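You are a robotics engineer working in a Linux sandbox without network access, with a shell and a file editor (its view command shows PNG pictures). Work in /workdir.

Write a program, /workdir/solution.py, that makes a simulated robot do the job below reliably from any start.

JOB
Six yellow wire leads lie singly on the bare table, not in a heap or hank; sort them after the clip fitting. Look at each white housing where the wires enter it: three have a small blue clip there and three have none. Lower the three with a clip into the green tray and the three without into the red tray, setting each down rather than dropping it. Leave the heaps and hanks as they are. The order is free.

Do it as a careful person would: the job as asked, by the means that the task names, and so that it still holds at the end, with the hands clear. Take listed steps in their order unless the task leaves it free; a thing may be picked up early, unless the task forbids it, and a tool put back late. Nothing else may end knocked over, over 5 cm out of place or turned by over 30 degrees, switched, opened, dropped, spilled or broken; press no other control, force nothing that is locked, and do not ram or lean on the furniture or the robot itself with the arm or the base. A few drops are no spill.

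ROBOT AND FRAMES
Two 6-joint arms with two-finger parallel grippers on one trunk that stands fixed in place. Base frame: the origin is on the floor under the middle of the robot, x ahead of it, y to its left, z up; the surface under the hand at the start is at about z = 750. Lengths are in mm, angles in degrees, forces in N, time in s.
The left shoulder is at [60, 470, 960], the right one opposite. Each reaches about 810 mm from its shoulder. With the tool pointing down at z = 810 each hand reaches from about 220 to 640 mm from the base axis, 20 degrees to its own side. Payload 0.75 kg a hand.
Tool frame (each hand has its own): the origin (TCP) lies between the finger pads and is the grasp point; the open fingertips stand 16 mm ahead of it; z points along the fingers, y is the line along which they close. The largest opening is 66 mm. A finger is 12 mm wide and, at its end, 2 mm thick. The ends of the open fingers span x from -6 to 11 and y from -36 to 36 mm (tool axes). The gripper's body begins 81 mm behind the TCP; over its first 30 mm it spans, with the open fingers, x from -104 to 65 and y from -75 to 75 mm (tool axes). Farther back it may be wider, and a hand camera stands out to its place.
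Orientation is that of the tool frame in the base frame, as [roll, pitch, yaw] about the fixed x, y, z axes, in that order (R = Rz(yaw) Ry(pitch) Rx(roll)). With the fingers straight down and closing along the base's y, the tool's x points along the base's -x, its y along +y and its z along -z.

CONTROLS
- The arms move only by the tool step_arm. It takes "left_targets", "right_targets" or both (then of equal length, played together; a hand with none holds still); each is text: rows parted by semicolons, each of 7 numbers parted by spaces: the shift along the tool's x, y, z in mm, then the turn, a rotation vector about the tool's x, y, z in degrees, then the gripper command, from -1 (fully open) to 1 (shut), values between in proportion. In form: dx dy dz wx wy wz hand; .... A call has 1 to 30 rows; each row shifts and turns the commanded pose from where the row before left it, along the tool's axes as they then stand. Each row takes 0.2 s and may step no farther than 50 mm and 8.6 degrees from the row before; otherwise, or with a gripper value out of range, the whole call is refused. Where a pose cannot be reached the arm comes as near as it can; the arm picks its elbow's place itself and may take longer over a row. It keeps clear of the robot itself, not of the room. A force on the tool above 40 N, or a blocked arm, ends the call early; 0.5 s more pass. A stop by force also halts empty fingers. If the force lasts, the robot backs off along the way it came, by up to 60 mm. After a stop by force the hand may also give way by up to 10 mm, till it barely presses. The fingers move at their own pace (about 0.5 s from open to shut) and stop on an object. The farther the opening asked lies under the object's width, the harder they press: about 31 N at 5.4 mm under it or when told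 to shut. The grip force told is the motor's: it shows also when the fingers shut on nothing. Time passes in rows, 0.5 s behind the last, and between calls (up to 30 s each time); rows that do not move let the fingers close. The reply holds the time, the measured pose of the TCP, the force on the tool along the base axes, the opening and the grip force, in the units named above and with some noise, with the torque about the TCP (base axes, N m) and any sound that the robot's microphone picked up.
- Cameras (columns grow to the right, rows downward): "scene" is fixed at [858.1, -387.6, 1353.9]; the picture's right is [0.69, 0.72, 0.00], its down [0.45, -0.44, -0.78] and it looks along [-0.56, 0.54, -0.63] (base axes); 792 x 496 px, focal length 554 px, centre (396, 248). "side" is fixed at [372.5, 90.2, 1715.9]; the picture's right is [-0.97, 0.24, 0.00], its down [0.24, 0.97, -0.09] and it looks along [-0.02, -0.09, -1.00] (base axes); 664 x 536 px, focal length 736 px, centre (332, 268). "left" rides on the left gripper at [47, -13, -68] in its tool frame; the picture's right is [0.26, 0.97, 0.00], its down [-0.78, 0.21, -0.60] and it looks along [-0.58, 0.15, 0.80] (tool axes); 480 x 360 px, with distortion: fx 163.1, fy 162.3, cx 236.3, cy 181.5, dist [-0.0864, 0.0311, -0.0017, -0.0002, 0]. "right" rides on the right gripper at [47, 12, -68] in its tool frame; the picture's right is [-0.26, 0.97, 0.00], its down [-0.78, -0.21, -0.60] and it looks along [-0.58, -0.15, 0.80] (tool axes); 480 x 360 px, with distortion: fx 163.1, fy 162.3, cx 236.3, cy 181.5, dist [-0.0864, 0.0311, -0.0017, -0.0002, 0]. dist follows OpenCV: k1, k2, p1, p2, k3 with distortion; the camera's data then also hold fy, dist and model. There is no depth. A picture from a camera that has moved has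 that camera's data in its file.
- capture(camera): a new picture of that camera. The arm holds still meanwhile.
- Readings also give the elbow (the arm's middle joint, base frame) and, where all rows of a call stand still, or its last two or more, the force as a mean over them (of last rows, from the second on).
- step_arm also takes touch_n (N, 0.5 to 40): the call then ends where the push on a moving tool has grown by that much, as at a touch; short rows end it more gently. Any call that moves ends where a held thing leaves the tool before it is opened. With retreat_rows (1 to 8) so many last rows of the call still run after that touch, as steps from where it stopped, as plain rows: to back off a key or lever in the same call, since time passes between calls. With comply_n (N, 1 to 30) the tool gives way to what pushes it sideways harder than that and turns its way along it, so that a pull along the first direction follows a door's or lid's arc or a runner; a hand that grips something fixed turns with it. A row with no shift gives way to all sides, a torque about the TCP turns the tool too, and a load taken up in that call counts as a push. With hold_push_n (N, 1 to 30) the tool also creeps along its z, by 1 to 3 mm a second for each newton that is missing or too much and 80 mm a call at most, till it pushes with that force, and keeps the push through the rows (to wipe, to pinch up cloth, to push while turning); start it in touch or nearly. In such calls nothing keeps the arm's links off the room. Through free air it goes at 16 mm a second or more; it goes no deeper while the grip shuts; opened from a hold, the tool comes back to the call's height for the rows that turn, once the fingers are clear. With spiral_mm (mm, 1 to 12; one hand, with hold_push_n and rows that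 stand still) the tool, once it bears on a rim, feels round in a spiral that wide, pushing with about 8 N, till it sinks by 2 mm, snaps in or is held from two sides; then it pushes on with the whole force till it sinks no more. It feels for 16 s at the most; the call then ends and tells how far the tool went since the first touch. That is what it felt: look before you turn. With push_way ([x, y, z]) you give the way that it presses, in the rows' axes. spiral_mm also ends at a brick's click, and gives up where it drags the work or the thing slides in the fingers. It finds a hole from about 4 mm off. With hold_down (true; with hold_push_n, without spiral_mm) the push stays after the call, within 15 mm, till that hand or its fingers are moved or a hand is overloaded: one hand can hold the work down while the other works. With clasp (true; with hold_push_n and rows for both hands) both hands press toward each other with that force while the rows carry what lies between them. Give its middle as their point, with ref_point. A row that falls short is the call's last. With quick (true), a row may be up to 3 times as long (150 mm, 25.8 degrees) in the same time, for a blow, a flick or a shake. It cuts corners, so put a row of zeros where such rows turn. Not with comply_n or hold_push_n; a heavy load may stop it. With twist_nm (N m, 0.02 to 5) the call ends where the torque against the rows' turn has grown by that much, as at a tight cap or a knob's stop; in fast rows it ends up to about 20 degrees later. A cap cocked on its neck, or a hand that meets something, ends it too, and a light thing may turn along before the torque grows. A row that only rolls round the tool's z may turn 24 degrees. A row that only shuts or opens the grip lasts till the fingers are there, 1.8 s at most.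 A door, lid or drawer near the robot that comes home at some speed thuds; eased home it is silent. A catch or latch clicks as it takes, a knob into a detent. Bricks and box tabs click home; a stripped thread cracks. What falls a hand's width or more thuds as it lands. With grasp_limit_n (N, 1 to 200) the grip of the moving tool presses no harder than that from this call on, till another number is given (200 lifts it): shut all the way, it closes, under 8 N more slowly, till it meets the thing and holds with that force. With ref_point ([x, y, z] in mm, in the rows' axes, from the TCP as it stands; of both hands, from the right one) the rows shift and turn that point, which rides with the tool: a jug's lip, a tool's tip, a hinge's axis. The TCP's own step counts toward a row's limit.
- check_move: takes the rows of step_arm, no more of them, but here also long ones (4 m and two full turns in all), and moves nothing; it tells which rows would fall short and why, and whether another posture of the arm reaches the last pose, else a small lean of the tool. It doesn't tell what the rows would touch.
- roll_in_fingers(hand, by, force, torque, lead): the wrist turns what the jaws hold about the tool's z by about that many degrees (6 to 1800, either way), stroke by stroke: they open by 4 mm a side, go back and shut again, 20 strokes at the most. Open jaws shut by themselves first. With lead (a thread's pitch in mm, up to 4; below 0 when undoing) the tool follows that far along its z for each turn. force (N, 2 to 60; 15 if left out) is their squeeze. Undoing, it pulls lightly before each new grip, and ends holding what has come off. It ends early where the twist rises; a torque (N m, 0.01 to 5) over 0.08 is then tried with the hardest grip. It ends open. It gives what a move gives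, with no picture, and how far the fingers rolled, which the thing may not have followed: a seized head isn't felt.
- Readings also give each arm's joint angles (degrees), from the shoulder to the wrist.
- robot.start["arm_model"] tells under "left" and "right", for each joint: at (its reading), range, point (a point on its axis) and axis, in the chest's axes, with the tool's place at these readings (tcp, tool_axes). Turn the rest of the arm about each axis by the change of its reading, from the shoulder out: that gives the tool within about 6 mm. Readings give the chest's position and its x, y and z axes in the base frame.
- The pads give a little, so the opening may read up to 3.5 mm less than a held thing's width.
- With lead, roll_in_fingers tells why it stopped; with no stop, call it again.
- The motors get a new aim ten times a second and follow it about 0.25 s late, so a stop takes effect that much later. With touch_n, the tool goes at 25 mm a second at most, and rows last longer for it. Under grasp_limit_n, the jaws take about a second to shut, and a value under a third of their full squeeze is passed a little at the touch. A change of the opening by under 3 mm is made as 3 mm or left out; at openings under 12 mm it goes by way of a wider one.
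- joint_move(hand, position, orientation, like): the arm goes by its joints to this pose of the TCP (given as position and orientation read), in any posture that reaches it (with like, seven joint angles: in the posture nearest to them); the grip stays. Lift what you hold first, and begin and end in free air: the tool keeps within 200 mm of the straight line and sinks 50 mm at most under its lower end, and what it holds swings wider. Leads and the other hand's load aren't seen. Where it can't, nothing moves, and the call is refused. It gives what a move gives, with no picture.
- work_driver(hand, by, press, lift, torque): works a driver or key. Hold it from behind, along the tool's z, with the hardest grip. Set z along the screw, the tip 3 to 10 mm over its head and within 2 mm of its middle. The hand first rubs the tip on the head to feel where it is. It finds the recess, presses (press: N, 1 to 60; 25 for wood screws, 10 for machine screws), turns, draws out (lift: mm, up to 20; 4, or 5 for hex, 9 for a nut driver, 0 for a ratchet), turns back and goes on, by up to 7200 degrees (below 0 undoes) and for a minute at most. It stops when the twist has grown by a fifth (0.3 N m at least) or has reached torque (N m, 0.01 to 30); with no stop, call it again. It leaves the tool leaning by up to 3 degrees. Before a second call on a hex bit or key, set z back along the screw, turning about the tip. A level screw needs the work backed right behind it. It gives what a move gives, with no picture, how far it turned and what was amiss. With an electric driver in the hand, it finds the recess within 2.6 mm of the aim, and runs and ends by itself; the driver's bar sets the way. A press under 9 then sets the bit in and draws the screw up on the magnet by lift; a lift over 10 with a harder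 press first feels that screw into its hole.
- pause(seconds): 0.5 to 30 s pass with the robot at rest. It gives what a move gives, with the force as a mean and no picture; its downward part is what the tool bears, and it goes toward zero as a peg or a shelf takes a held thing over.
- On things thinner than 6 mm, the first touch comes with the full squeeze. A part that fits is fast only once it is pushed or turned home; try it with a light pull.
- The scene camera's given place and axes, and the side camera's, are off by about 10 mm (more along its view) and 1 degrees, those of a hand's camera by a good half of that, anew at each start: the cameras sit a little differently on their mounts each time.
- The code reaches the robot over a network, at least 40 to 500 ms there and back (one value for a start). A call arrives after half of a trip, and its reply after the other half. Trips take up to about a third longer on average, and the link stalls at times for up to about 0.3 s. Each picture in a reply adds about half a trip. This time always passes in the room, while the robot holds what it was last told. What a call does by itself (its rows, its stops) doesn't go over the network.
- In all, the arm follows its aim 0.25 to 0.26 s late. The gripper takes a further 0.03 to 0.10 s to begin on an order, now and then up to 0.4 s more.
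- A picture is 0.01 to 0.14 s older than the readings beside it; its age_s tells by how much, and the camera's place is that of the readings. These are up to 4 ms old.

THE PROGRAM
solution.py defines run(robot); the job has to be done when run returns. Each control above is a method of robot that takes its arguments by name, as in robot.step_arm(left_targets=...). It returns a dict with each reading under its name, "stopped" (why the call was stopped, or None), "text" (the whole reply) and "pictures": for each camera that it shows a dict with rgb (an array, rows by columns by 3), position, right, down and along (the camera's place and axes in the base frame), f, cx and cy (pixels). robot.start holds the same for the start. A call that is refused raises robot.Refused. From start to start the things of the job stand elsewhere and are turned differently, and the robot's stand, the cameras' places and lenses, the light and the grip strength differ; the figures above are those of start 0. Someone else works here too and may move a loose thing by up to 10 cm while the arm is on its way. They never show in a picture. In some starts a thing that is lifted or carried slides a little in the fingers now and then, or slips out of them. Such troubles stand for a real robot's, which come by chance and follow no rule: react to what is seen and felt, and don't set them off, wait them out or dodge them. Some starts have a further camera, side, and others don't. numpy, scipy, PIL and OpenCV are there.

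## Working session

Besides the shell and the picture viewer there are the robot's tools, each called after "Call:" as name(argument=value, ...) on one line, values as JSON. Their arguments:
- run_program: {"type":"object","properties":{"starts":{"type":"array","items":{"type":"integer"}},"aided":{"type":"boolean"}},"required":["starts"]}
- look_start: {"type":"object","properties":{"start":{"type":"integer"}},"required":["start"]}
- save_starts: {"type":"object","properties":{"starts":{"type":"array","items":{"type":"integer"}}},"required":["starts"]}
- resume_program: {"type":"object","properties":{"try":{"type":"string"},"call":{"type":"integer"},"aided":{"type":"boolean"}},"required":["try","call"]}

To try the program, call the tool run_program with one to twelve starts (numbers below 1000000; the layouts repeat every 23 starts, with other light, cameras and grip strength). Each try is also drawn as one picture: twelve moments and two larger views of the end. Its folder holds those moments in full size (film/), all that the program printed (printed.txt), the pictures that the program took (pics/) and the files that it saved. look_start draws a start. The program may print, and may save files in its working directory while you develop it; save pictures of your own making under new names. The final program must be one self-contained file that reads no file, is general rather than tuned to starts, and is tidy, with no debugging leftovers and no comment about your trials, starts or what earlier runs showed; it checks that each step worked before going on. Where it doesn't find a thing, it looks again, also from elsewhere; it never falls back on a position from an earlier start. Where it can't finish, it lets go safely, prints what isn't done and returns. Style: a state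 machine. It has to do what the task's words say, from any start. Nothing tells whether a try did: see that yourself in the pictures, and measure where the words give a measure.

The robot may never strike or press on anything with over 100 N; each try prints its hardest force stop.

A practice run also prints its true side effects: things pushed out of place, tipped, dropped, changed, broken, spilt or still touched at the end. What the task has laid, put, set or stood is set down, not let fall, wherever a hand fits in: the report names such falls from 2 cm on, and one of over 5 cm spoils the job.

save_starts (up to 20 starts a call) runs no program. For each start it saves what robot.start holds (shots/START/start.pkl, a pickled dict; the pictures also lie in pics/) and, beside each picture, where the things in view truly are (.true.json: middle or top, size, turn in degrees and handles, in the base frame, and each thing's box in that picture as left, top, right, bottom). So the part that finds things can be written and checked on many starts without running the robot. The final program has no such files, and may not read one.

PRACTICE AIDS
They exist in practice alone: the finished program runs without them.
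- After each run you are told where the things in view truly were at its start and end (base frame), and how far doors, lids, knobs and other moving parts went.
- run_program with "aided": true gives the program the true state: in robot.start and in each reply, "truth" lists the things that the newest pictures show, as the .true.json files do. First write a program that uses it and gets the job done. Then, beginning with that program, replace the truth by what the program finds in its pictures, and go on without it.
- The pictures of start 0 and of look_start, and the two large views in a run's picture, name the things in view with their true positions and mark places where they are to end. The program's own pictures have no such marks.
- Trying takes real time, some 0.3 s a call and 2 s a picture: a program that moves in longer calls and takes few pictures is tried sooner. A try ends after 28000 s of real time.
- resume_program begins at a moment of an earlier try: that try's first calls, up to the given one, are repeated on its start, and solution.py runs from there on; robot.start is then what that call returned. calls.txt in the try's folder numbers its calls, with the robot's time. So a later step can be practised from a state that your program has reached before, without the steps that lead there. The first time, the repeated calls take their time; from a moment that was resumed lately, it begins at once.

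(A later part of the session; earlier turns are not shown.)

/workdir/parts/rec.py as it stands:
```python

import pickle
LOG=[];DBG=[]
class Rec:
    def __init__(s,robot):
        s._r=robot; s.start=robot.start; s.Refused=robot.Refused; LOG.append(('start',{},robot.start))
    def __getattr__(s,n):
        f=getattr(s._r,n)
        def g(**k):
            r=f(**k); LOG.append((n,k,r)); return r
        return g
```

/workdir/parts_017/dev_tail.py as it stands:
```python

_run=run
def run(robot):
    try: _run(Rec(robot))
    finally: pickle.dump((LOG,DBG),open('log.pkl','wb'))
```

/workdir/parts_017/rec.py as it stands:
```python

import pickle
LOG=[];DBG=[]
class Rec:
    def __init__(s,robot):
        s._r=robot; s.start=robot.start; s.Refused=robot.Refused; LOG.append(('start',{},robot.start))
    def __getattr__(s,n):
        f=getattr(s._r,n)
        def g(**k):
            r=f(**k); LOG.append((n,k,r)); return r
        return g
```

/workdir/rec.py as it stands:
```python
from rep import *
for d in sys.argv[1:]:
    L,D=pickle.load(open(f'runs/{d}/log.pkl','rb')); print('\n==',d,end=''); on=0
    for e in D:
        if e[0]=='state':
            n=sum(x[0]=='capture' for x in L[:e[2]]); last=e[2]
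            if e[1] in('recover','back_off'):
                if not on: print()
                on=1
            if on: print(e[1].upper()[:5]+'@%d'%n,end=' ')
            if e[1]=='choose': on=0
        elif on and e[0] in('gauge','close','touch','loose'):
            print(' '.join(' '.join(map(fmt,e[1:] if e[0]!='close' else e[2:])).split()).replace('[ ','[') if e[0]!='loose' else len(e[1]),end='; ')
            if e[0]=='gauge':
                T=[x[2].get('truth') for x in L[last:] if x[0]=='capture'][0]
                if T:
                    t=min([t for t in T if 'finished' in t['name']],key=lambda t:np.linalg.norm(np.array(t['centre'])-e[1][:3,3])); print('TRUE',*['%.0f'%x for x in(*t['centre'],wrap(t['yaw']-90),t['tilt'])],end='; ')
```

View /workdir/v/m.png

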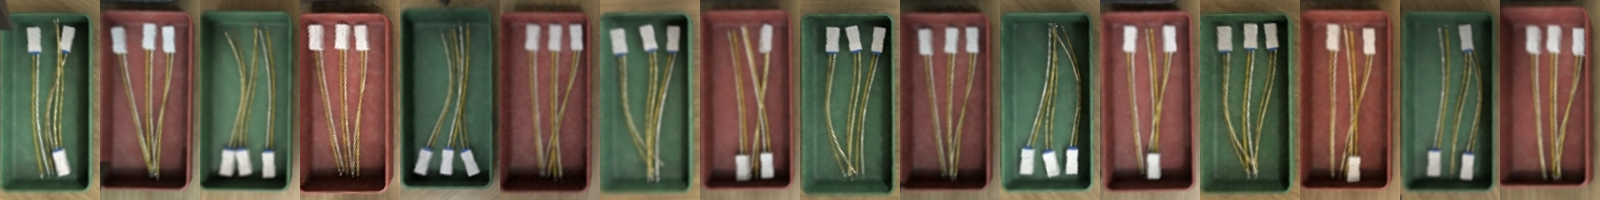

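```bash
cd /workdir && cat build.sh && ./build.sh final && wc solution.py && sed -n 1,420p solution.py
```

```text
#!/bin/sh
cd /workdir
if [ "$1" = final ]; then cat parts/[a-y]_*.py | grep -v '#D$' > solution.py
else cat parts/rec.py parts/[a-y]_*.py parts/dev_tail.py $2 > solution.py; fi
python3 -m py_compile solution.py && wc -l solution.py
1253 solution.py
 1253  7079 59621 solution.py
import contextlib
import copy
import itertools

import cv2
import numpy as np
from scipy import ndimage
from scipy.optimize import least_squares

TABLE = 750.0
WORK_AREA = ((130, 720), (-400, 400))   # the part of the table that the hands serve
HOUSING = np.array([24.0, 11.0, 8.0])   # a housing's x points along its wires
WIRE = 136.0                            # from a housing's middle to its wires' tips
TRAY = np.array([166.0, 85.0, 26.0])
TRAY_WALL = 4.0
TRAY_FLOOR = 4.0
SAFE = TABLE + 105                      # fingertips this high clear everything
CARRY = 39.0                            # a carried housing clears the trays' rims
TURNING = 320.0                         # this far out, swinging wires clear the robot
RELEASE = 17.0                          # the opening that lets a housing go
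CLEAR = 0.06                            # wires show at least this clearly
EACH = 3                                # leads for each tray
PLATFORM = (178.0, 855.0)               # the gripper keeps ahead of this x or above this z
TIP = np.array([3.0, 0.0, 16.0])        # between the fingertips, in the tool frame


# ---------------------------------------------------------------- geometry

def wrap(angle, period=360.0):
    return (angle + period / 2) % period - period / 2


def heading(vector):
    return float(np.degrees(np.arctan2(vector[1], vector[0])))


def unit(vectors):
    return vectors / (np.linalg.norm(vectors, axis=-1, keepdims=True) + 1e-9)


def grid(*axes):
    """Every combination of the axes' values, one in a row."""
    return np.stack(np.meshgrid(*axes, indexing="ij"), -1).reshape(-1, len(axes)).astype(float)


GRIPPER = grid([-104, 65], [-75, 75], [-81])   # the corners of its body, in the tool frame


def shift(x=0.0, y=0.0, z=0.0):
    frame = np.eye(4)
    frame[:3, 3] = x, y, z
    return frame


def turn(x=0.0, y=0.0, z=0.0):
    """The frame turned by a rotation vector."""
    frame = np.eye(4)
    frame[:3, :3] = cv2.Rodrigues(np.radians([x, y, z]))[0]
    return frame


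def framed(origin, axes):
    """The frame with this origin and, as nearly as can be, these axes."""
    u, _, v = np.linalg.svd(np.transpose(axes))
    frame = shift(*origin)
    frame[:3, :3] = u @ v
    return frame


def turn_vector(frame):
    return np.degrees(cv2.Rodrigues(frame[:3, :3])[0].ravel())


def inverse(frame):
    return np.linalg.inv(frame)


def apply(frame, points):
    return np.tensordot(points, frame[:3, :3], (-1, 1)) + frame[:3, 3]


def lying(x, y, yaw, z=TABLE):
    """The frame of something that lies level."""
    return shift(x, y, z) @ turn(z=yaw)


def plan_of(frame):
    return np.array([frame[0, 3], frame[1, 3], heading(frame[:3, 0])])


def apart(a, b):
    """The level distance between two frames."""
    return float(np.linalg.norm(a[:2, 3] - b[:2, 3]))


def outside(frame, size, points):
    """How far points lie outside a level rectangle; below 0 within it."""
    over = np.abs(apply(inverse(frame), points)[..., :2]) - size[:2] / 2
    return np.linalg.norm(np.maximum(over, 0), axis=-1) + np.minimum(over.max(-1), 0)


def outside_hull(corners, pixels):
    """How far pixels lie outside the convex hull of some corners."""
    hull = corners[cv2.convexHull(corners.astype(np.float32), returnPoints=False)[:, 0]]
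    normals = unit((np.roll(hull, -1, 0) - hull)[:, ::-1] * [1, -1])
    return (pixels @ normals.T - (hull * normals).sum(1)).max(1)


def lean_and_yaw(tool):
    """Splits a tool frame's turn into its lean from straight down and its yaw."""
    axis = np.cross([0, 0, -1], tool[:3, 2])
    lean = unit(axis) * np.degrees(np.arctan2(np.linalg.norm(axis), -tool[2, 2]))
    return lean, heading((turn(*-lean) @ tool)[:3, 0])


def fingers_at(frame, pitch=0.0):
    """The tool frame that has its fingertips at a frame's origin and points down its z."""
    return frame @ turn(y=pitch) @ turn(x=180) @ shift(*-TIP)


# ------------------------------------------------------------------ seeing

class View:
    """A picture with the place that it was taken from."""

    def __init__(self, picture):
        self.rgb = np.asarray(picture["rgb"], np.float32)
        self.log = np.log(cv2.GaussianBlur(self.rgb, (0, 0), 0.6) + 8)
        self.frame = framed(picture["position"], [picture["right"], picture["down"], picture["along"]])
        self.focal = np.array([picture["f"], picture.get("fy", picture["f"])])
        self.centre = np.array([picture["cx"], picture["cy"]])
        self.lens = np.array(picture.get("dist", np.zeros(5)), float)
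        self.free = np.ones(self.rgb.shape[:2], bool)   # not hidden by fingers
        self.joints = None

    def placed(self, frame):
        view = copy.copy(self)
        view.frame = frame
        return view

    def project(self, points):
        x, y, z = self.frame[:3, :3].T @ (points.reshape(-1, 3) - self.frame[:3, 3]).T
        x, y = np.clip((x, y) / np.maximum(z, 1), -4, 4)
        k1, k2, p1, p2, k3 = self.lens
        r = x * x + y * y
        bent = x * k + 2 * p1 * x * y + p2 * (r + 2 * x * x), y * k + p1 * (r + 2 * y * y) + 2 * p2 * x * y
        return (np.stack(bent, -1) * self.focal + self.centre).reshape(*points.shape[:-1], 2)

    def rays(self, pixels):
        """The directions of some pixels, in the camera's axes."""
        flat = cv2.undistortPoints((pixels - self.centre) / self.focal, np.eye(3), self.lens)[:, 0]
        return unit(np.c_[flat, np.ones(len(flat))])

    def grain(self, point):
        """The length that one pixel covers at a point."""
        return float((point - self.frame[:3, 3]) @ self.frame[:3, 2] / self.focal[0])

    def flat(self, image, frame, xs, ys):
        """An image of this view redrawn on a frame's plane, indexed by x and y; 0 beyond the picture."""
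        pixels = self.project(apply(frame, grid(xs, ys, [0]))).reshape(len(xs), len(ys), 2)
        return cv2.remap(image, np.clip(pixels, -9, 9999).astype(np.float32), None, cv2.INTER_LINEAR)

    def shows(self, pixels):
        """Which pixels lie in the picture and clear of the fingers."""
        return sample(np.pad(self.free, 1), pixels + 1, 0)

    def covered(self, corners):
        """Where the picture shows a convex body with these corners."""
        hull = cv2.convexHull(np.rint(self.project(corners)).astype(np.int32))
        return cv2.fillConvexPoly(np.zeros(self.free.shape, np.uint8), hull, 1)

    def coloured(self, colour):
        """Where the picture has a tray's colour, or that of the table's wood."""
        r, g, b = np.moveaxis(cv2.GaussianBlur(self.log, (0, 0), 0.7), -1, 0)
        tint = r - g + 0.45 * (b - g)
        if colour == "red":
            return (tint > 0.22) & (r > g + 0.22) & (r > 3.8)
        if colour == "green":
            return (tint < -0.16) & (b < g) & (r < g - 0.06) & (g > 3.6)
        return (np.abs(tint) < 0.16) & (g > 4.2) & ((r > b + 0.1) | (g > 5)) & self.free


def sample(image, pixels, order=1):
    return ndimage.map_coordinates(image, [pixels[..., 1], pixels[..., 0]], order=order, mode="nearest")


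def disc(size):
    return cv2.getStructuringElement(cv2.MORPH_ELLIPSE, (size, size))


def tray_corners():
    angles = np.radians(grid([0, 90, 180, 270], [1, 23, 45, 67, 89]).sum(1))
    rays = np.c_[np.cos(angles), np.sin(angles)]
    return np.vstack([np.c_[np.sign(rays) * (TRAY[:2] / 2 - 8) + rays * radius, np.full(len(rays), z)]
                      for radius, z in ((8, TRAY[2]), (6, 0))])


TRAY_CORNERS = tray_corners()


def tray_misfit(view, frame, outline):
    """By about how many pixels the rays of an outline pass outside a tray."""
    rays, corners = outline @ view.frame[:3, :3].T, apply(frame, TRAY_CORNERS) - view.frame[:3, 3]
    steep = np.maximum(-rays[:, 2], 0.1)
    return outside_hull(corners[:, :2] / -corners[:, 2:], rays[:, :2] / steep[:, None]) * steep * view.focal[0]


def tray_outline(view, mask, frame):
    """The pixels of the outer border of the coloured patch that lies about where a tray would."""
    labels, _ = ndimage.label(cv2.morphologyEx(mask.astype(np.uint8), cv2.MORPH_OPEN, disc(3)))
    within = view.covered(apply(frame, TRAY_CORNERS * [1.1, 1.3, 1]))
    belongs = np.bincount(labels.ravel(), within.ravel()) > 20 + 0.5 * np.bincount(labels.ravel())
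    patch = (belongs[labels] & (labels > 0)).astype(np.uint8)
    border = np.argwhere(patch - cv2.erode(patch, disc(3)))[:, ::-1]
    if len(border) < 40:
        return border
    border = border[outside_hull(border, border) > -2.5]
    slopes = np.gradient(cv2.GaussianBlur(patch.astype(np.float32), (0, 0), 2))
    outward = -unit(np.c_[sample(slopes[1], border), sample(slopes[0], border)])
    across = border[:, None] + np.arange(-3, 3.6, 0.25)[:, None] * outward[:, None]
    colours = np.stack([sample(view.rgb[..., channel], across, 3) for channel in range(3)], -1)
    change = colours[:, -4:].mean(1) - colours[:, 2:8].mean(1)
    edge = np.gradient(np.einsum("nsc,nc->ns", colours, change), axis=1).argmax(1)
    sharp = (edge > 0) & (edge < across.shape[1] - 1) & sample(view.free, across[:, -1], 0)
    return across[np.arange(len(edge)), edge][sharp]


def find_tray(view, colour, near=None):
    """A tray's frame and the rays of its outline, or None."""
    mask = view.coloured(colour) & view.free
    spans = WORK_AREA if near is None else near[:2, 3, None] + [-240, 240]
    xs, ys = (np.arange(low, high, 4.0) for low, high in spans)
    evidence = np.where(mask, 1, -np.clip(view.log[..., 1] - 3.4, 0.2, 1)) * view.free
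    evidence = view.flat(evidence, shift(z=TABLE + 20), xs, ys)
    best = (0, 0, 0, 0)
    for yaw in range(0, 180, 6):
        beyond = outside(turn(z=yaw), TRAY, grid(*[np.arange(-116, 117, 4)] * 2, [0])).reshape(59, 59)
        shape = (beyond < 0) - 0.7 * ((beyond > 4) & (beyond < 20))
        match = cv2.filter2D(evidence, -1, shape / np.sum(beyond < 0), borderType=cv2.BORDER_CONSTANT)
        i, j = np.unravel_index(match.argmax(), match.shape)
        turned = 0 if near is None else abs(wrap(yaw - plan_of(near)[2], 180))
        best = max(best, (match[i, j] - turned / 600, xs[i], ys[j], yaw))
    match, *plan = best
    outline = tray_outline(view, mask, lying(*plan))
    if match < (0.8 if near is None else 0.15) or len(outline) < 40:
        return None
    outline = view.rays(outline)
    for scale in (3, 0.7):
        fit = least_squares(lambda p: tray_misfit(view, lying(*p), outline), plan, loss="cauchy", f_scale=scale)
        plan = fit.x
    grain = np.linalg.norm(view.frame[:3, 3] - lying(*plan)[:3, 3]) / view.focal[0]
    close = np.abs(fit.fun) < 2 + 4 / grain
    slopes = np.array([(tray_misfit(view, lying(*plan + step), outline) - fit.fun) * close for step in np.eye(3)])
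    firmness = np.linalg.svd(slopes, compute_uv=False).min()
    if firmness < 1 or close.mean() < 0.6 or close.sum() < max(40, 130 / grain):
        return None
    return lying(*plan), outline


def housing_contrast(view, frame, plans, step=1.2):
    """For housings at these plans in a frame: by how much their sides stand out, the weakest counting most."""
    length, width, height = HOUSING
    step = max(step, 1.4 * view.grain(frame[:3, 3]))
    spread = np.linspace(-4, 4, 4)
    sides = [grid(sign * (length / 2 + np.array([-step, step])), spread) for sign in (1, -1)]
    sides += [grid(sign * (width / 2 - 0.3 + np.array([-step, step])), middle + spread)[:, ::-1] for sign in (1, -1) for middle in (6, -6)]
    flat = (np.array(sides) @ [1, 1j]) * np.exp(1j * np.radians(plans[:, 2, None, None])) + (plans[:, :2] @ [1, 1j])[:, None, None]
    steps = []
    for z in (height, 0):
        points = apply(frame, np.stack([flat.real, flat.imag, np.full(flat.shape, z)], -1))
        level = sample(view.log[..., 2], view.project(points))
        steps.append(np.tanh(2 * (level[..., :4] - level[..., 4:])).mean(-1) / 2)
    sides = np.maximum(steps[0], 0.7 * steps[1])
    return sides.min(1), sides.mean(1)


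def fit_housing(view, frame, reach=4.0, swing=82.0):
    """The housing that fits best near a frame, and how clearly it shows."""
    plan, span = np.zeros(3), np.array([reach, reach, swing])
    for counts in np.array([(5, 5, 11)] + [(5, 5, 5)] * 2):
        plans = plan + span * grid(*(np.linspace(-1, 1, count) for count in counts))
        weakest, mean = housing_contrast(view, frame, plans)
        best = np.argmax(weakest + mean)
        plan, span = plans[best], span * 2 / counts
    return frame @ lying(*plan, 0), weakest[best]


def shows_housing(view, frame):
    """Whether a housing lies within a few millimetres of a frame."""
    return housing_contrast(view, frame, grid(range(-4, 5), range(-4, 5), [0]), step=3)[0].max() > 0.08


def lies_singly(view, frame, ground, margin=0.0, limit=0.06):
    """Whether a white thing here has bare ground round it, and hardly anything as white close by."""
    points = grid(np.arange(-36, 37, 2), np.arange(-30, 31, 2), [HOUSING[2] - 2])
    beyond = outside(np.eye(4), HOUSING, points)
    pixels = view.project(apply(frame, points))
    level = sample(view.log[..., 2], pixels)
    ring = (beyond > 6 + margin) & (beyond < 25)
    bare = ring & sample(ground, pixels, 0)
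    if bare.sum() < 0.5 * ring.sum() or view.shows(pixels[ring]).mean() < 0.95:
        return False
    white, around = np.median(level[beyond < -2 - margin / 4]), np.percentile(level[bare], 45)
    crowd = np.mean(level[ring] > white - 0.35 * (white - around))
    return white > around + 0.1 and crowd < limit


def bright_spots(view, near, reach):
    """Level frames, round a frame and at its height, where something of a housing's size is bright."""
    xs, ys = (np.arange(max(low, middle - reach) - 30, min(high, middle + reach) + 30, 1.5)
              for middle, (low, high) in zip(np.clip(near[:2, 3], *np.transpose(WORK_AREA)), WORK_AREA))
    level = view.flat(view.log[..., 2], shift(z=near[2, 3] + 6), xs, ys)
    spots = cv2.morphologyEx(level, cv2.MORPH_OPEN, disc(5))
    spots = cv2.GaussianBlur(cv2.morphologyEx(spots, cv2.MORPH_TOPHAT, disc(15)), (0, 0), 3)
    peaks = (spots == cv2.dilate(spots, disc(13))) & (spots > 0.07) & (level > 4.3)
    frames = [lying(xs[i], ys[j], 0, near[2, 3]) for i, j in np.argwhere(peaks[20:-20, 20:-20]) + 20]
    return [frame for frame in frames if view.grain(frame[:3, 3]) < 2.8]


def fitted_housings(view, spots, least):
    """The frames, either way round, of plain housings that show at bright spots with at least this contrast."""
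    frames = []
    for frame, contrast in sorted((fit_housing(view, spot) for spot in spots), key=lambda fit: -fit[1]):
        top = view.flat(view.log[..., 2], frame @ shift(z=6), np.arange(-8, 9, 2), [-2, 0, 2])
        if contrast > least and np.ptp(top) < 0.9 * contrast and all(apart(frame, other) > 9 for other in frames):
            frames.append(frame)
    return frames


def single_housings(view, near, reach):
    """The frames, either way round, of the housings that lie singly on the bare table."""
    ground = view.coloured("wood")
    spots = [spot for spot in bright_spots(view, lying(*plan_of(near)), reach) if lies_singly(view, spot, ground, 10, 0.16)]
    return [frame for frame in fitted_housings(view, spots, 0.08) if lies_singly(view, frame, ground)]


def loose_housings(view, near, reach, trays):
    """The frames of the leads that lie in a tray, on its rim or singly on any other ground."""
    ground = view.free & ~view.coloured("red") & ~view.coloured("green")
    frames = fitted_housings(view, bright_spots(view, lying(*plan_of(near), TABLE + 10), reach), 0.13)
    frames = [facing_wires(view, frame) for frame in frames
              if lies_singly(view, frame, ground, limit=0.1) or any(outside(tray, TRAY, frame[:3, 3]) < 8 for tray in trays)]
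    return [frame for frame in frames if trace_wires([view], frame, 70)[0] > CLEAR]


def lies_within(berth, bend):
    """Whether a lead, given in a tray's frame, is inside the rim from its housing to its wires' tips."""
    ends = np.array([berth[:3, 3], apply(berth @ turn(z=bend), [WIRE, 0, 0])])
    return bool(np.all(np.abs(ends[:, :2]) < TRAY[:2] / 2 - [[13, 6], [-2, 2]]))


def housings_in(view, tray):
    """The frames, in a tray's frame, of the leads that lie wholly in it; their housings may touch."""
    xs, ys, around = np.arange(-83, 84), np.arange(-42, 43), np.arange(-18, 19)
    opening = view.covered(apply(tray, TRAY_CORNERS[:20] * [0.97, 0.94, 1]))
    level = view.flat(view.log[..., 2] * opening, tray @ shift(z=TRAY_FLOOR + 6), xs, ys)
    white = np.clip((level - np.median(level[15:-15, 12:-12]) - 0.2) / 0.2, 0, 1)
    beyond = {yaw: outside(turn(z=yaw), HOUSING, grid(around, around, [0])).reshape(37, 37) for yaw in range(-36, 37, 3)}
    frames = []
    while True:
        matches = {yaw: cv2.filter2D(white, -1, (b < 0) - 0.25 * (np.abs(b - 2) < 2)) for yaw, b in beyond.items()}
        yaw = max(matches, key=lambda yaw: matches[yaw].max())
        i, j = np.unravel_index(matches[yaw].argmax(), white.shape)
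        frame = lying(xs[i], ys[j], yaw + 180 * (xs[i] > 0), TRAY_FLOOR)
        away = outside(frame, HOUSING, grid(xs, ys, [0])).reshape(white.shape)
        if white[away < -0.5].mean() < 0.7:
            return frames
        white[away < 0.5] = 0
        if lies_within(frame, trace_wires([view], tray @ frame)[1]):
            frames.append(frame)


def ridges(view, frame, xs, ys):
    """How strongly thin lines along a frame's x show at the height of a lead's wires."""
    flat = view.flat(view.log, frame @ shift(z=2.5), xs, ys)
    shade = np.stack([flat[..., 1], 2 * (flat[..., 1] - flat[..., 2])])
    shade = ndimage.uniform_filter1d(shade, 3, axis=1)[:, ::3]
    ridge = np.linalg.norm(shade - ndimage.median_filter(shade, (1, 1, 17)), axis=0)
    return ndimage.gaussian_filter1d(np.minimum(ridge, 0.3), 1.5, axis=1)


def trace_wires(views, frame, length=WIRE):
    """Follows the wires from a housing's +x end: how clearly all views show them, and the angle to their tips."""
    xs, ys = np.arange(18, length - 2), np.arange(-70, 71)
    ridge = np.min([ridges(view, frame, xs, ys) for view in views], axis=0)
    part = (xs[::3] - HOUSING[0] / 2) / (WIRE - HOUSING[0] / 2)
    shapes = grid(np.arange(-50, 51, 2), np.arange(-20, 21, 2), np.arange(-4, 5, 2))
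    shapes = shapes[np.abs(shapes @ [1, 4, 10]) < 40]
    curves = shapes @ [part, 4 * part * (1 - part), 10 * part * (1 - part) * (1 - 2 * part)]
    scores = np.sqrt(ridge)[np.arange(len(part)), np.rint(curves - ys[0]).astype(int)].mean(1) ** 2
    return scores.max(), heading([WIRE, shapes[scores.argmax(), 0]])


def facing_wires(view, frame):
    """A housing's frame turned so that its x points along the wires."""
    return max((frame, frame @ turn(z=180)), key=lambda way: trace_wires([view], way, 55)[0])


def propped(views, frame, eye):
    """From two views, the frame of a lead that may lie on top of something, and how clearly its housing shows.

    It was seen at this frame from `eye`, so it lies somewhere on that line of sight.
    """
    sight = (eye - frame[:3, 3]) / (eye[2] - frame[2, 3])
    places = [shift(*sight * (TABLE + height - frame[2, 3])) @ frame for height in (0, 20, 40)]
    fits = [max((fit_housing(view, place, 5, 12) for place in places), key=lambda fit: fit[1]) for view in views]
    top = [0, 0, HOUSING[2]]
    pixels = [view.project(apply(seen, top)) for view, (seen, _) in zip(views, fits)]
    foot = least_squares(lambda p: np.ravel([view.project(p + top) for view in views]) - np.ravel(pixels), frame[:3, 3]).x
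    level = lying(*foot[:2], heading(sum(seen[:3, 0] for seen, _ in fits)), max(foot[2], TABLE))
    frames = [level @ turn(y=np.degrees((level[2, 3] - TABLE - tips) / WIRE)) for tips in range(0, 71, 5)]
    return max(frames, key=lambda tilted: trace_wires(views, tilted)[0]), min(contrast for _, contrast in fits)


def blue_area(view, frame):
    """The area, in square mm, that shows blue where the wires enter a housing."""
    flat = view.flat(view.log, frame @ shift(z=HOUSING[2]), np.arange(-4, 20, 0.5), np.arange(-6, 6.1, 0.5))
    blue = flat[..., 2] - flat[..., 0]
    return np.sum(blue[24:] > np.median(blue[:20, 6:-6]) + 0.25) / 4
```

```bash
cd /workdir && sed -n 420,860p solution.py
```

```text
    return np.sum(blue[24:] > np.median(blue[:20, 6:-6]) + 0.25) / 4


def finger_corners(width, length):
    """For each finger, points along its four edges in the tool frame."""
    back, near, outer = grid(np.arange(0, length, 2), [0, 1], [0, 1]).T
    points = np.c_[np.where(near, 8.4 + 0.21 * back, -1.3 - 0.36 * back),
                   width / 2 + np.where(outer, 2.3 + 0.41 * back, 0.1 * back), TIP[2] - back]
    return np.array([points, points * [1, -1, 1]])


def finger_edges(width):
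    """Lines of points along the fingers' edges in the tool frame, each with the side on which it is free."""
    for corners, side in zip(finger_corners(width, 32), (1, -1)):
        yield corners[11::4], side
        yield np.linspace(corners[2], corners[0], 8)[2:-2], -side
        yield corners[8::4], -side


def find_mount(views, mount, width):
    """A hand camera's true place in the tool frame, from where it sees the dark fingers,
    and the share of their edges that shows."""
    def outline(change):
        eye = views[0].placed(mount @ shift(*change[:3]) @ turn(*change[3:]))
        lines = [(eye.project(points), side) for points, side in finger_edges(width)]
        normals = [side * unit(np.gradient(line, axis=0))[:, ::-1] * [1, -1] for line, side in lines]
        return np.vstack([line for line, _ in lines]), np.vstack(normals)

    brightest = np.max([view.rgb.mean(2) for view in views], axis=0)
    level = cv2.GaussianBlur(np.log(brightest + 10), (0, 0), 1)
    slides = grid(*[np.arange(-32, 33)] * 2)[:, None]
    best = (-1, None)
    for depth in range(-27, 28, 3):
        pixels, normals = outline([0, 0, depth, 0, 0, 0])
        steps = sample(level, pixels + slides + 2 * normals) - sample(level, pixels + slides - 2 * normals)
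        scores = np.clip(steps, -0.3, 0.9).mean(1)
        best = max(best, (scores.max(), pixels + slides[scores.argmax()]), key=lambda entry: entry[0])
    change = np.r_[least_squares(lambda c: (outline([*c, 0, 0, 0])[0] - best[1]).ravel(), np.zeros(3)).x, 0, 0, 0]
    for _ in range(2):
        pixels, normals = outline(change)
        across = pixels[:, None] + np.arange(-5, 5.1, 0.1)[:, None] * normals[:, None]
        level = sample(brightest, across, 3)
        edges = across[np.arange(len(pixels)), np.gradient(level, axis=1).argmax(1)]
        clear = level[:, -1] > 1.6 * level[:, 0]
        change = least_squares(lambda c: np.r_[((edges - outline(c)[0]) * normals).sum(1) * clear / 0.3,
                                               c / [4, 4, 8, 0.5, 0.5, 0.5]], change, loss="soft_l1").x
    return mount @ shift(*change[:3]) @ turn(*change[3:]), clear.mean()


# -------------------------------------------------------------------- arms

class Blocked(Exception):
    """A move was out of reach or was stopped."""


class Arm:
    """One arm with its gripper and hand camera. Its poses are true ones: the readings, corrected by `zero`."""

    JOINTS = [0, 1, 3, 4, 5, 6]
    OPEN = 66.0

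    def __init__(self, robot, side):
        self.robot, self.side = robot, side
        self.sign = 1 if side == "left" else -1
        model = robot.start["arm_model"][side]
        chest = framed(robot.start["chest position"], robot.start["chest axes"])
        self.home = np.array(model["at"])[self.JOINTS]
        self.twist_limit = np.abs(model["range"][-1]).min() - 7
        self.points = apply(chest, model["point"])[self.JOINTS]
        self.axes = unit(np.array(model["axis"])[self.JOINTS] @ chest[:3, :3].T)
        self.home_tool = chest @ framed(model["tcp"], model["tool_axes"])
        self.shoulder, elbow, wrist = self.points[[1, 2, 4]]
        self.wrist = apply(inverse(self.home_tool), wrist)
        self.stretch = 0.962 * (np.linalg.norm(elbow - self.shoulder) + np.linalg.norm(wrist - elbow))
        self.zero = np.zeros(6)
        self.lag = np.array([[-0.1, -1.8, -0.5, -0.1, -0.2, -0.15], [0.1, 0.7, 0.4, 0.1, 0.2, 0.15]])
        self.read(robot.start)
        self.command = self.joints
        self.opening = self.OPEN
        self.told_mount = inverse(self.tool) @ View(robot.start["pictures"][side]).frame
        self.mount = self.told_mount

    def read(self, reply):
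        self.joints = np.array(reply[self.side + "_joint angles"], float)[self.JOINTS]
        self.width = reply[self.side + "_grip_width"]
        self.push = reply[self.side + "_contact_force"][2]

    @property
    def tool(self):
        return self.forward(self.joints + self.zero)

    @property
    def tip(self):
        return apply(self.tool, TIP)

    def chain(self, joints):
        """The tool frame at some joint angles, and how it changes with each of them."""
        frame, axes, points = np.eye(4), [], []
        for axis, point, angle in zip(self.axes, self.points, joints - self.home):
            axes.append(frame[:3, :3] @ axis)
            points.append(frame[:3, :3] @ point + frame[:3, 3])
            step = turn(*axis * angle)
            step[:3, 3] = point - step[:3, :3] @ point
            frame = frame @ step
        tool = frame @ self.home_tool
        return tool, np.c_[np.radians(np.cross(axes, tool[:3, 3] - points)), axes].T

    def forward(self, joints):
        return self.chain(joints)[0]

    def bearing_and_twist(self, tool):
        """The way from the shoulder to the wrist, and the hand's turn from its middle position."""
        bearing = heading(apply(tool, self.wrist) - self.shoulder)
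        return bearing, wrap(lean_and_yaw(tool)[1] - bearing - 180)

    def solve(self, tool, seed=None):
        """The joint angles for a tool frame, or None."""
        bearing, twist = self.bearing_and_twist(tool)
        joints = np.array([-self.sign * bearing, 40, 70, 0, 70, self.sign * twist] if seed is None else seed)
        for _ in range(30):
            now, change = self.chain(joints)
            miss = np.r_[tool[:3, 3] - now[:3, 3], turn_vector(tool @ inverse(now))]
            if np.abs(miss).max() < 0.01:
                return joints
            step = np.linalg.solve(change.T @ change + 1e-4 * np.eye(6), change.T @ miss)
            joints = joints + step * min(1, 20 / np.abs(step).max())
        return None

    def reaches(self, tool, slack=0.0):
        body = apply(tool, GRIPPER)
        return (np.linalg.norm(apply(tool, self.wrist) - self.shoulder) < self.stretch + slack
                and np.all((body[:, 0] > PLATFORM[0]) | (body[:, 2] > PLATFORM[1]))
                and abs(self.sign * self.bearing_and_twist(tool)[1] - self.zero[5]) < self.twist_limit + slack / 3)

    def leaned(self, tool, pivot):
        """A tool frame turned about a point, and leaned towards the shoulder, just enough to be in reach."""
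        x, y = unit(pivot[:2] - self.shoulder[:2])
        for lean, yaw in itertools.product(range(0, 51, 2), (0, -5, 5, -10, 10, -15, 15)):
            frame = shift(*pivot) @ turn(y * lean, -x * lean) @ turn(z=yaw) @ shift(*-pivot) @ tool
            if self.reaches(frame):
                return frame
        raise Blocked("out of reach")

    def look(self):
        """A new picture of the hand's camera, at its true place."""
        view = View(self.robot.capture(camera=self.side)["pictures"][self.side])
        view.joints = self.solve(view.frame @ inverse(self.told_mount), self.joints)
        self.mask_fingers(view)
        return self.corrected(view, self.zero)

    def mask_fingers(self, view):
        fingers = [view.placed(self.mount).covered(corners) for corners in finger_corners(self.width, 76)]
        view.free = cv2.dilate(sum(fingers), disc(7)) == 0

    def corrected(self, view, zero):
        return view.placed(self.forward(view.joints + zero) @ self.mount)

    def viewpoint(self, target, distance, yaw):
        """A tool frame from which the camera sees a point in the middle of what the fingers leave free."""
        spot = self.mount[:3, 3] * [1, 0, 1] + apply(turn(y=-12), [0, 0, distance])
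        return self.leaned(shift(*target) @ turn(z=yaw) @ turn(x=180) @ shift(*-spot), target)

    def path(self, start, goal, pace):
        """Tool frames that take the fingertips along a straight line and turn the hand the way it can go."""
        ends = [np.r_[apply(t, TIP), lean_and_yaw(t)[0], sum(self.bearing_and_twist(t)) + 180] for t in (start, goal)]
        way = ends[1] - ends[0]
        count = int(max(np.linalg.norm(way[:3]), 4 * np.linalg.norm(way[3:])) / pace) + 1
        for v in np.linspace(*ends, count + 1)[1:]:
            yield fingers_at(shift(*v[:3]) @ turn(*v[3:6]) @ turn(z=v[6]))

    def move(self, *goals, pace=30.0, rest=3):
        """Goes through some tool frames, each joint's command running ahead by what its friction holds it back."""
        joints, start = self.joints + self.zero, self.tool
        ahead, run, commands = self.command - self.joints, np.zeros(6), []
        for goal in goals:
            for tool in self.path(start, goal, pace):
                new = self.solve(tool, joints)
                if new is None:
                    raise Blocked("out of reach")
                step, joints = new - joints, new
                run = np.clip(run + step, -1, 1)
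                ahead = ahead + (np.where(step > 0, self.lag[1], self.lag[0]) - ahead) * np.minimum(np.abs(step) / 0.3, 1)
                commands.append(joints - self.zero + ahead)
            start = goal
        taken = self.send(commands + commands[-1:] * rest)
        for way, ran in enumerate((run < -0.9, run > 0.9)):
            surprise = np.clip(self.command - self.joints - self.lag[way], -0.6, 0.6) * ran * taken
            self.lag += 0.35 * surprise
            self.lag[way] += 0.15 * surprise
        if np.linalg.norm(self.tip - apply(goals[-1], TIP)) > 30:
            raise Blocked("the hand fell short")

    def send(self, commands):
        """Plays some joint commands as rows; tells whether the robot took them all in full."""
        rows, reached, last = [], [self.command], self.forward(self.command)
        for command in commands:
            step = inverse(last) @ self.forward(command)
            parts = int(max(np.linalg.norm(step[:3, 3]) / 48, np.linalg.norm(turn_vector(step)) / 8.3)) + 1
            for between in np.linspace(reached[-1], command, parts + 1)[1:]:
                tool = self.forward(between)
                step, last = inverse(last) @ tool, tool
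                rows.append(" ".join("%.4f" % v for v in (*step[:3, 3], *turn_vector(step), 1 - 2 * self.opening / self.OPEN)))
                reached.append(between)
        for first in range(0, len(rows), 30):
            batch = rows[first:first + 30]
            reply = self.robot.step_arm(**{self.side + "_targets": ";".join(batch)})
            self.read(reply)
            self.command = reached[first + len(batch)]
            if reply["stopped"]:
                self.command = self.joints
                raise Blocked(reply["stopped"])
            if "out of reach" in reply["text"]:
                self.command = self.joints + np.clip(self.command - self.joints, *self.lag)
                return False
        return True

    def grip(self, opening):
        if opening != self.opening:
            self.opening = opening
            self.send([self.command] * 2)

    def travel(self, goal):
        """Takes the empty hand to a tool frame, above everything on the table."""
        def raised(tool):
            return self.leaned(shift(z=SAFE - apply(tool, TIP)[2]) @ tool, np.r_[apply(tool, TIP)[:2], SAFE])

        self.move(*[raised(tool) for tool in (self.tool, goal) if apply(tool, TIP)[2] < SAFE - 10], goal)

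    def touch_down(self, goal, depth=10):
        """Lowers the hand till something bears it, and takes the push off; gives its height over the goal."""
        def height():
            return self.tip[2] - apply(goal, TIP)[2]

        drag = np.inf
        for above, pace in ((14, 8), (6, 4)):
            self.move(shift(z=above) @ goal, pace=pace, rest=1)
            drag = min(drag, self.push)
            if height() > above + 5:
                break
        for _ in range(20):
            before = height()
            taken = self.send([self.solve(shift(z=-2) @ self.forward(self.command), self.command)])
            if not taken or height() < -depth or (self.push > max(drag, 4) + 3 and before - height() < 0.8):
                break
        self.send([self.joints + 0.3 * (self.command - self.joints)])
        return height()

    def rise(self, height):
        raised = shift(z=height) @ self.tool
        self.move(self.leaned(raised, apply(raised, TIP)), pace=12)

    def park(self):
        self.travel(fingers_at(lying(300, self.sign * 340, 180, TABLE + 240)))

    def holds(self):
        return HOUSING[2] - 3.5 < self.width < HOUSING[1] + 2.5


def fit_zero(arm, views, trays, housings):
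    """The joints' offsets with which all views agree best on the things they show, and the misfit in pixels.

    A tray is a list of (view number, frame, outline), a housing one of (view number, frame, pixel).
    """
    def misfit(values):
        placed = [arm.corrected(view, values[:6]) for view in views]
        plans = values[6:].reshape(-1, 3)
        errors = [np.zeros(0)]
        for plan, sightings in zip(plans, trays):
            errors += [tray_misfit(placed[n], lying(*plan), outline[::len(outline) // 30]) for n, _, outline in sightings]
        for plan, sightings in zip(plans[len(trays):], housings):
            top = np.r_[plan[:2], TABLE + HOUSING[2]]
            errors += [np.tile(placed[n].project(top) - pixel, 4) for n, _, pixel in sightings]
        return np.concatenate(errors)

    def weighted(values, scale):
        errors = misfit(values) / scale
        return np.r_[np.sign(errors) * np.sqrt(np.log1p(errors ** 2)), values[:6] / [0.1, 0.5, 0.5, 2, 2, 3]]

    values = np.concatenate([arm.zero] + [plan_of(sightings[-1][1]) for sightings in trays + housings])
    for scale in (3, 1):
        values = least_squares(weighted, values, args=(scale,), ftol=1e-3, max_nfev=25).x
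    return values[:6], np.abs(misfit(values))


def calibrate(arm, views, trays):
    """Finds the camera's mount and the joints' offsets from several views; tells whether these agree."""
    arm.mount, clearness = find_mount(views, arm.told_mount, arm.OPEN)
    for view in views:
        arm.mask_fingers(view)
    outlines = []
    for colour, near in trays.items():
        found = [find_tray(arm.corrected(view, arm.zero), colour, near) for view in views]
        outlines.append([(n, *tray) for n, tray in enumerate(found) if tray is not None])
    outlines = [sightings for sightings in outlines if sightings]
    if max(map(len, outlines), default=0) < 3:
        return False
    zero, _ = fit_zero(arm, views, outlines, [])
    housings = []
    for n, view in enumerate(arm.corrected(view, zero) for view in views):
        for frame in single_housings(view, view.frame, 250):
            same = [sightings for sightings in housings if apart(sightings[0][1], frame) < 20]
            if not same:
                housings.append([])
            (same or housings)[-1].append((n, frame, view.project(apply(frame, [0, 0, HOUSING[2]]))))
    zero, misfit = fit_zero(arm, views, outlines, [sightings for sightings in housings if len(sightings) > 1])
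    if clearness < 0.6 or np.median(misfit) > 1.2 or np.percentile(misfit, 85) > 3:
        return False
    arm.zero = zero
    return True


# ---------------------------------------------------------------- planning

class Lead:
    """A lead as it lies, and how it is to be taken and laid down."""

    def __init__(self, frame):
        self.frame = frame      # at the foot of its housing
        self.bend = 0.0         # the angle between its housing and the way to its wires' tips
        self.eye = None         # where it was seen from after a mishap
        self.colour = None      # of the tray that it belongs in
        self.tries = 0
        self.doubted = False    # a last look between the open fingers once failed to show it
        self.pitch = 0.0        # of the fingers on its housing
        self.grasp = None
        self.opening = None
        self.felt = 0.0         # how much higher than expected the fingers met the table
        self.berth = None       # its frame in the tray's frame


def clash(tool, opening, trays, housings):
    """How deep the fingers would cut into a tray's wall or a housing; below 0, the room that is left."""
    points = apply(tool, finger_corners(opening, 36).reshape(-1, 3))
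    depths = [-99.0]
    for tray in trays:
        beyond = outside(tray, TRAY, points[points[:, 2] < TABLE + TRAY[2]])
        depths += list(beyond + TRAY_WALL if outside(tray, TRAY, apply(tool, TIP)) < 0 else -beyond)
    for housing in housings:
        low = np.vstack([points[points[:, 2] < housing[2, 3] + HOUSING[2]], apply(tool, TIP + grid([-8, 8], [-5, 0, 5], [0]))])
        depths += list(-outside(housing, HOUSING, low))
    return max(depths)


def crowding(depth):
    return max(depth + 4, 0) ** 2


def carried(frame, pitch):
    """The tool frame that holds a lead above a place, with its wires raised."""
    return fingers_at(shift(z=CARRY) @ frame @ turn(y=-9), pitch)


def cheapest(options, extra):
    """The least total of the options' own costs and an extra one that takes longer to work out."""
    best = (np.inf, None)
    for cost, *option in sorted(options):
        if cost >= best[0]:
            break
        more, result = extra(*option)
        best = min(best, (cost + more, result), key=lambda entry: entry[0])
    return best


def plan_grasp(arm, lead, pitch, trays, others):
    """The cost of the best grasp at this pitch, with its tool frame and opening."""
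    def judge(roll, yaw, opening):
        tool = fingers_at(lead.frame @ turn(z=yaw) @ turn(x=roll), pitch)
        if not arm.reaches(tool) or not arm.reaches(shift(z=CARRY) @ tool):
            return np.inf, None
        return crowding(clash(tool, opening, trays, others)), (tool, opening)

    options = itertools.product((0, -8, 8, -14, 14), (0, -9, 9), (26, 20))
    return cheapest([(2 * abs(roll) + 4 * abs(yaw) + 26 - opening, roll, yaw, opening) for roll, yaw, opening in options], judge)


def plan_berth(arm, lead, pitch, tray, others):
    """The cost of the best way to lay a lead lengthwise into a tray, with its frame in the tray's."""
    def judge(end, aside, tip, roll, tilt):
        chord = np.degrees((tip - 0.6 * aside) / WIRE)
        gap = 4 + HOUSING[1] / 2 * abs(np.radians(chord - lead.bend))
        berth = (turn(z=end) @ shift(TRAY_WALL + gap + (HOUSING[0] - TRAY[0]) / 2, aside, TRAY_FLOOR)
                 @ turn(z=chord) @ turn(y=-tilt) @ turn(x=roll) @ turn(z=-lead.bend))
        tool = fingers_at(tray @ berth, pitch)
        if not arm.reaches(tool) or not arm.reaches(carried(tray @ berth, pitch)):
            return np.inf, None
        swing = abs(arm.bearing_and_twist(tool)[1] - twist)
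        return crowding(clash(tool, HOUSING[1] + 2, [tray], others)) / 2 + swing / 20, berth

    twist = arm.bearing_and_twist(arm.tool)[1]
    spread = 1.5 * (len(others) < EACH - 1)   # the first ones leave room between them
    options = itertools.product((0, 180), range(-24, 25, 3), (0, -18, 18), range(-24, 25, 6), (3, 12))
    return cheapest([(spread * (24 - abs(aside)) + abs(tip) / 3 + abs(roll) + 2 * tilt, end, aside, tip, roll, tilt)
                     for end, aside, tip, roll, tilt in options], judge)



def unexplained(frames, known, gap):
    """The frames that are left when each known one has claimed the nearest."""
    left, claimed = dict(enumerate(frames)), set()
    pairs = sorted((apart(a, b), i, k) for i, a in left.items() for k, b in enumerate(known))
    for distance, i, k in pairs:
        if distance < gap and i in left and k not in claimed:
            del left[i]
            claimed.add(k)
    return list(left.values())


# ----------------------------------------------------------- state machine

class Unfinished(Exception):
    """The job can't be taken any further."""


class Sorter:
    """Each state is a method that does one step, checks it and returns the next state."""

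    def __init__(self, robot):
        self.robot = robot
        self.arms = [Arm(robot, side) for side in ("left", "right")]
        self.uncalibrated = list(self.arms)
        self.arm = None                          # the one that works; the other waits aside
        self.outlooks = [name for name in robot.start["pictures"] if name not in ("left", "right")]
        self.outlooks += itertools.product((0, 110, -110), self.arms)
        self.unsearched = (self.outlooks[:-4] + ["red", "green"] + self.outlooks[-4:]) * 2
        self.trays = {}
        self.sorted = {"red": [], "green": []}   # the housings' frames, in their tray's frame
        self.spots = []                          # where single housings were seen
        self.passed = []                         # what proved to be no lead for this job
        self.lead = None
        self.troubles = 0

    def run(self, state):
        while state:
            try:
                state = state()
            except (Blocked, self.robot.Refused) as error:
                self.trouble(str(error))
                state = self.back_off

    def trouble(self, what):
        self.troubles += 1
```

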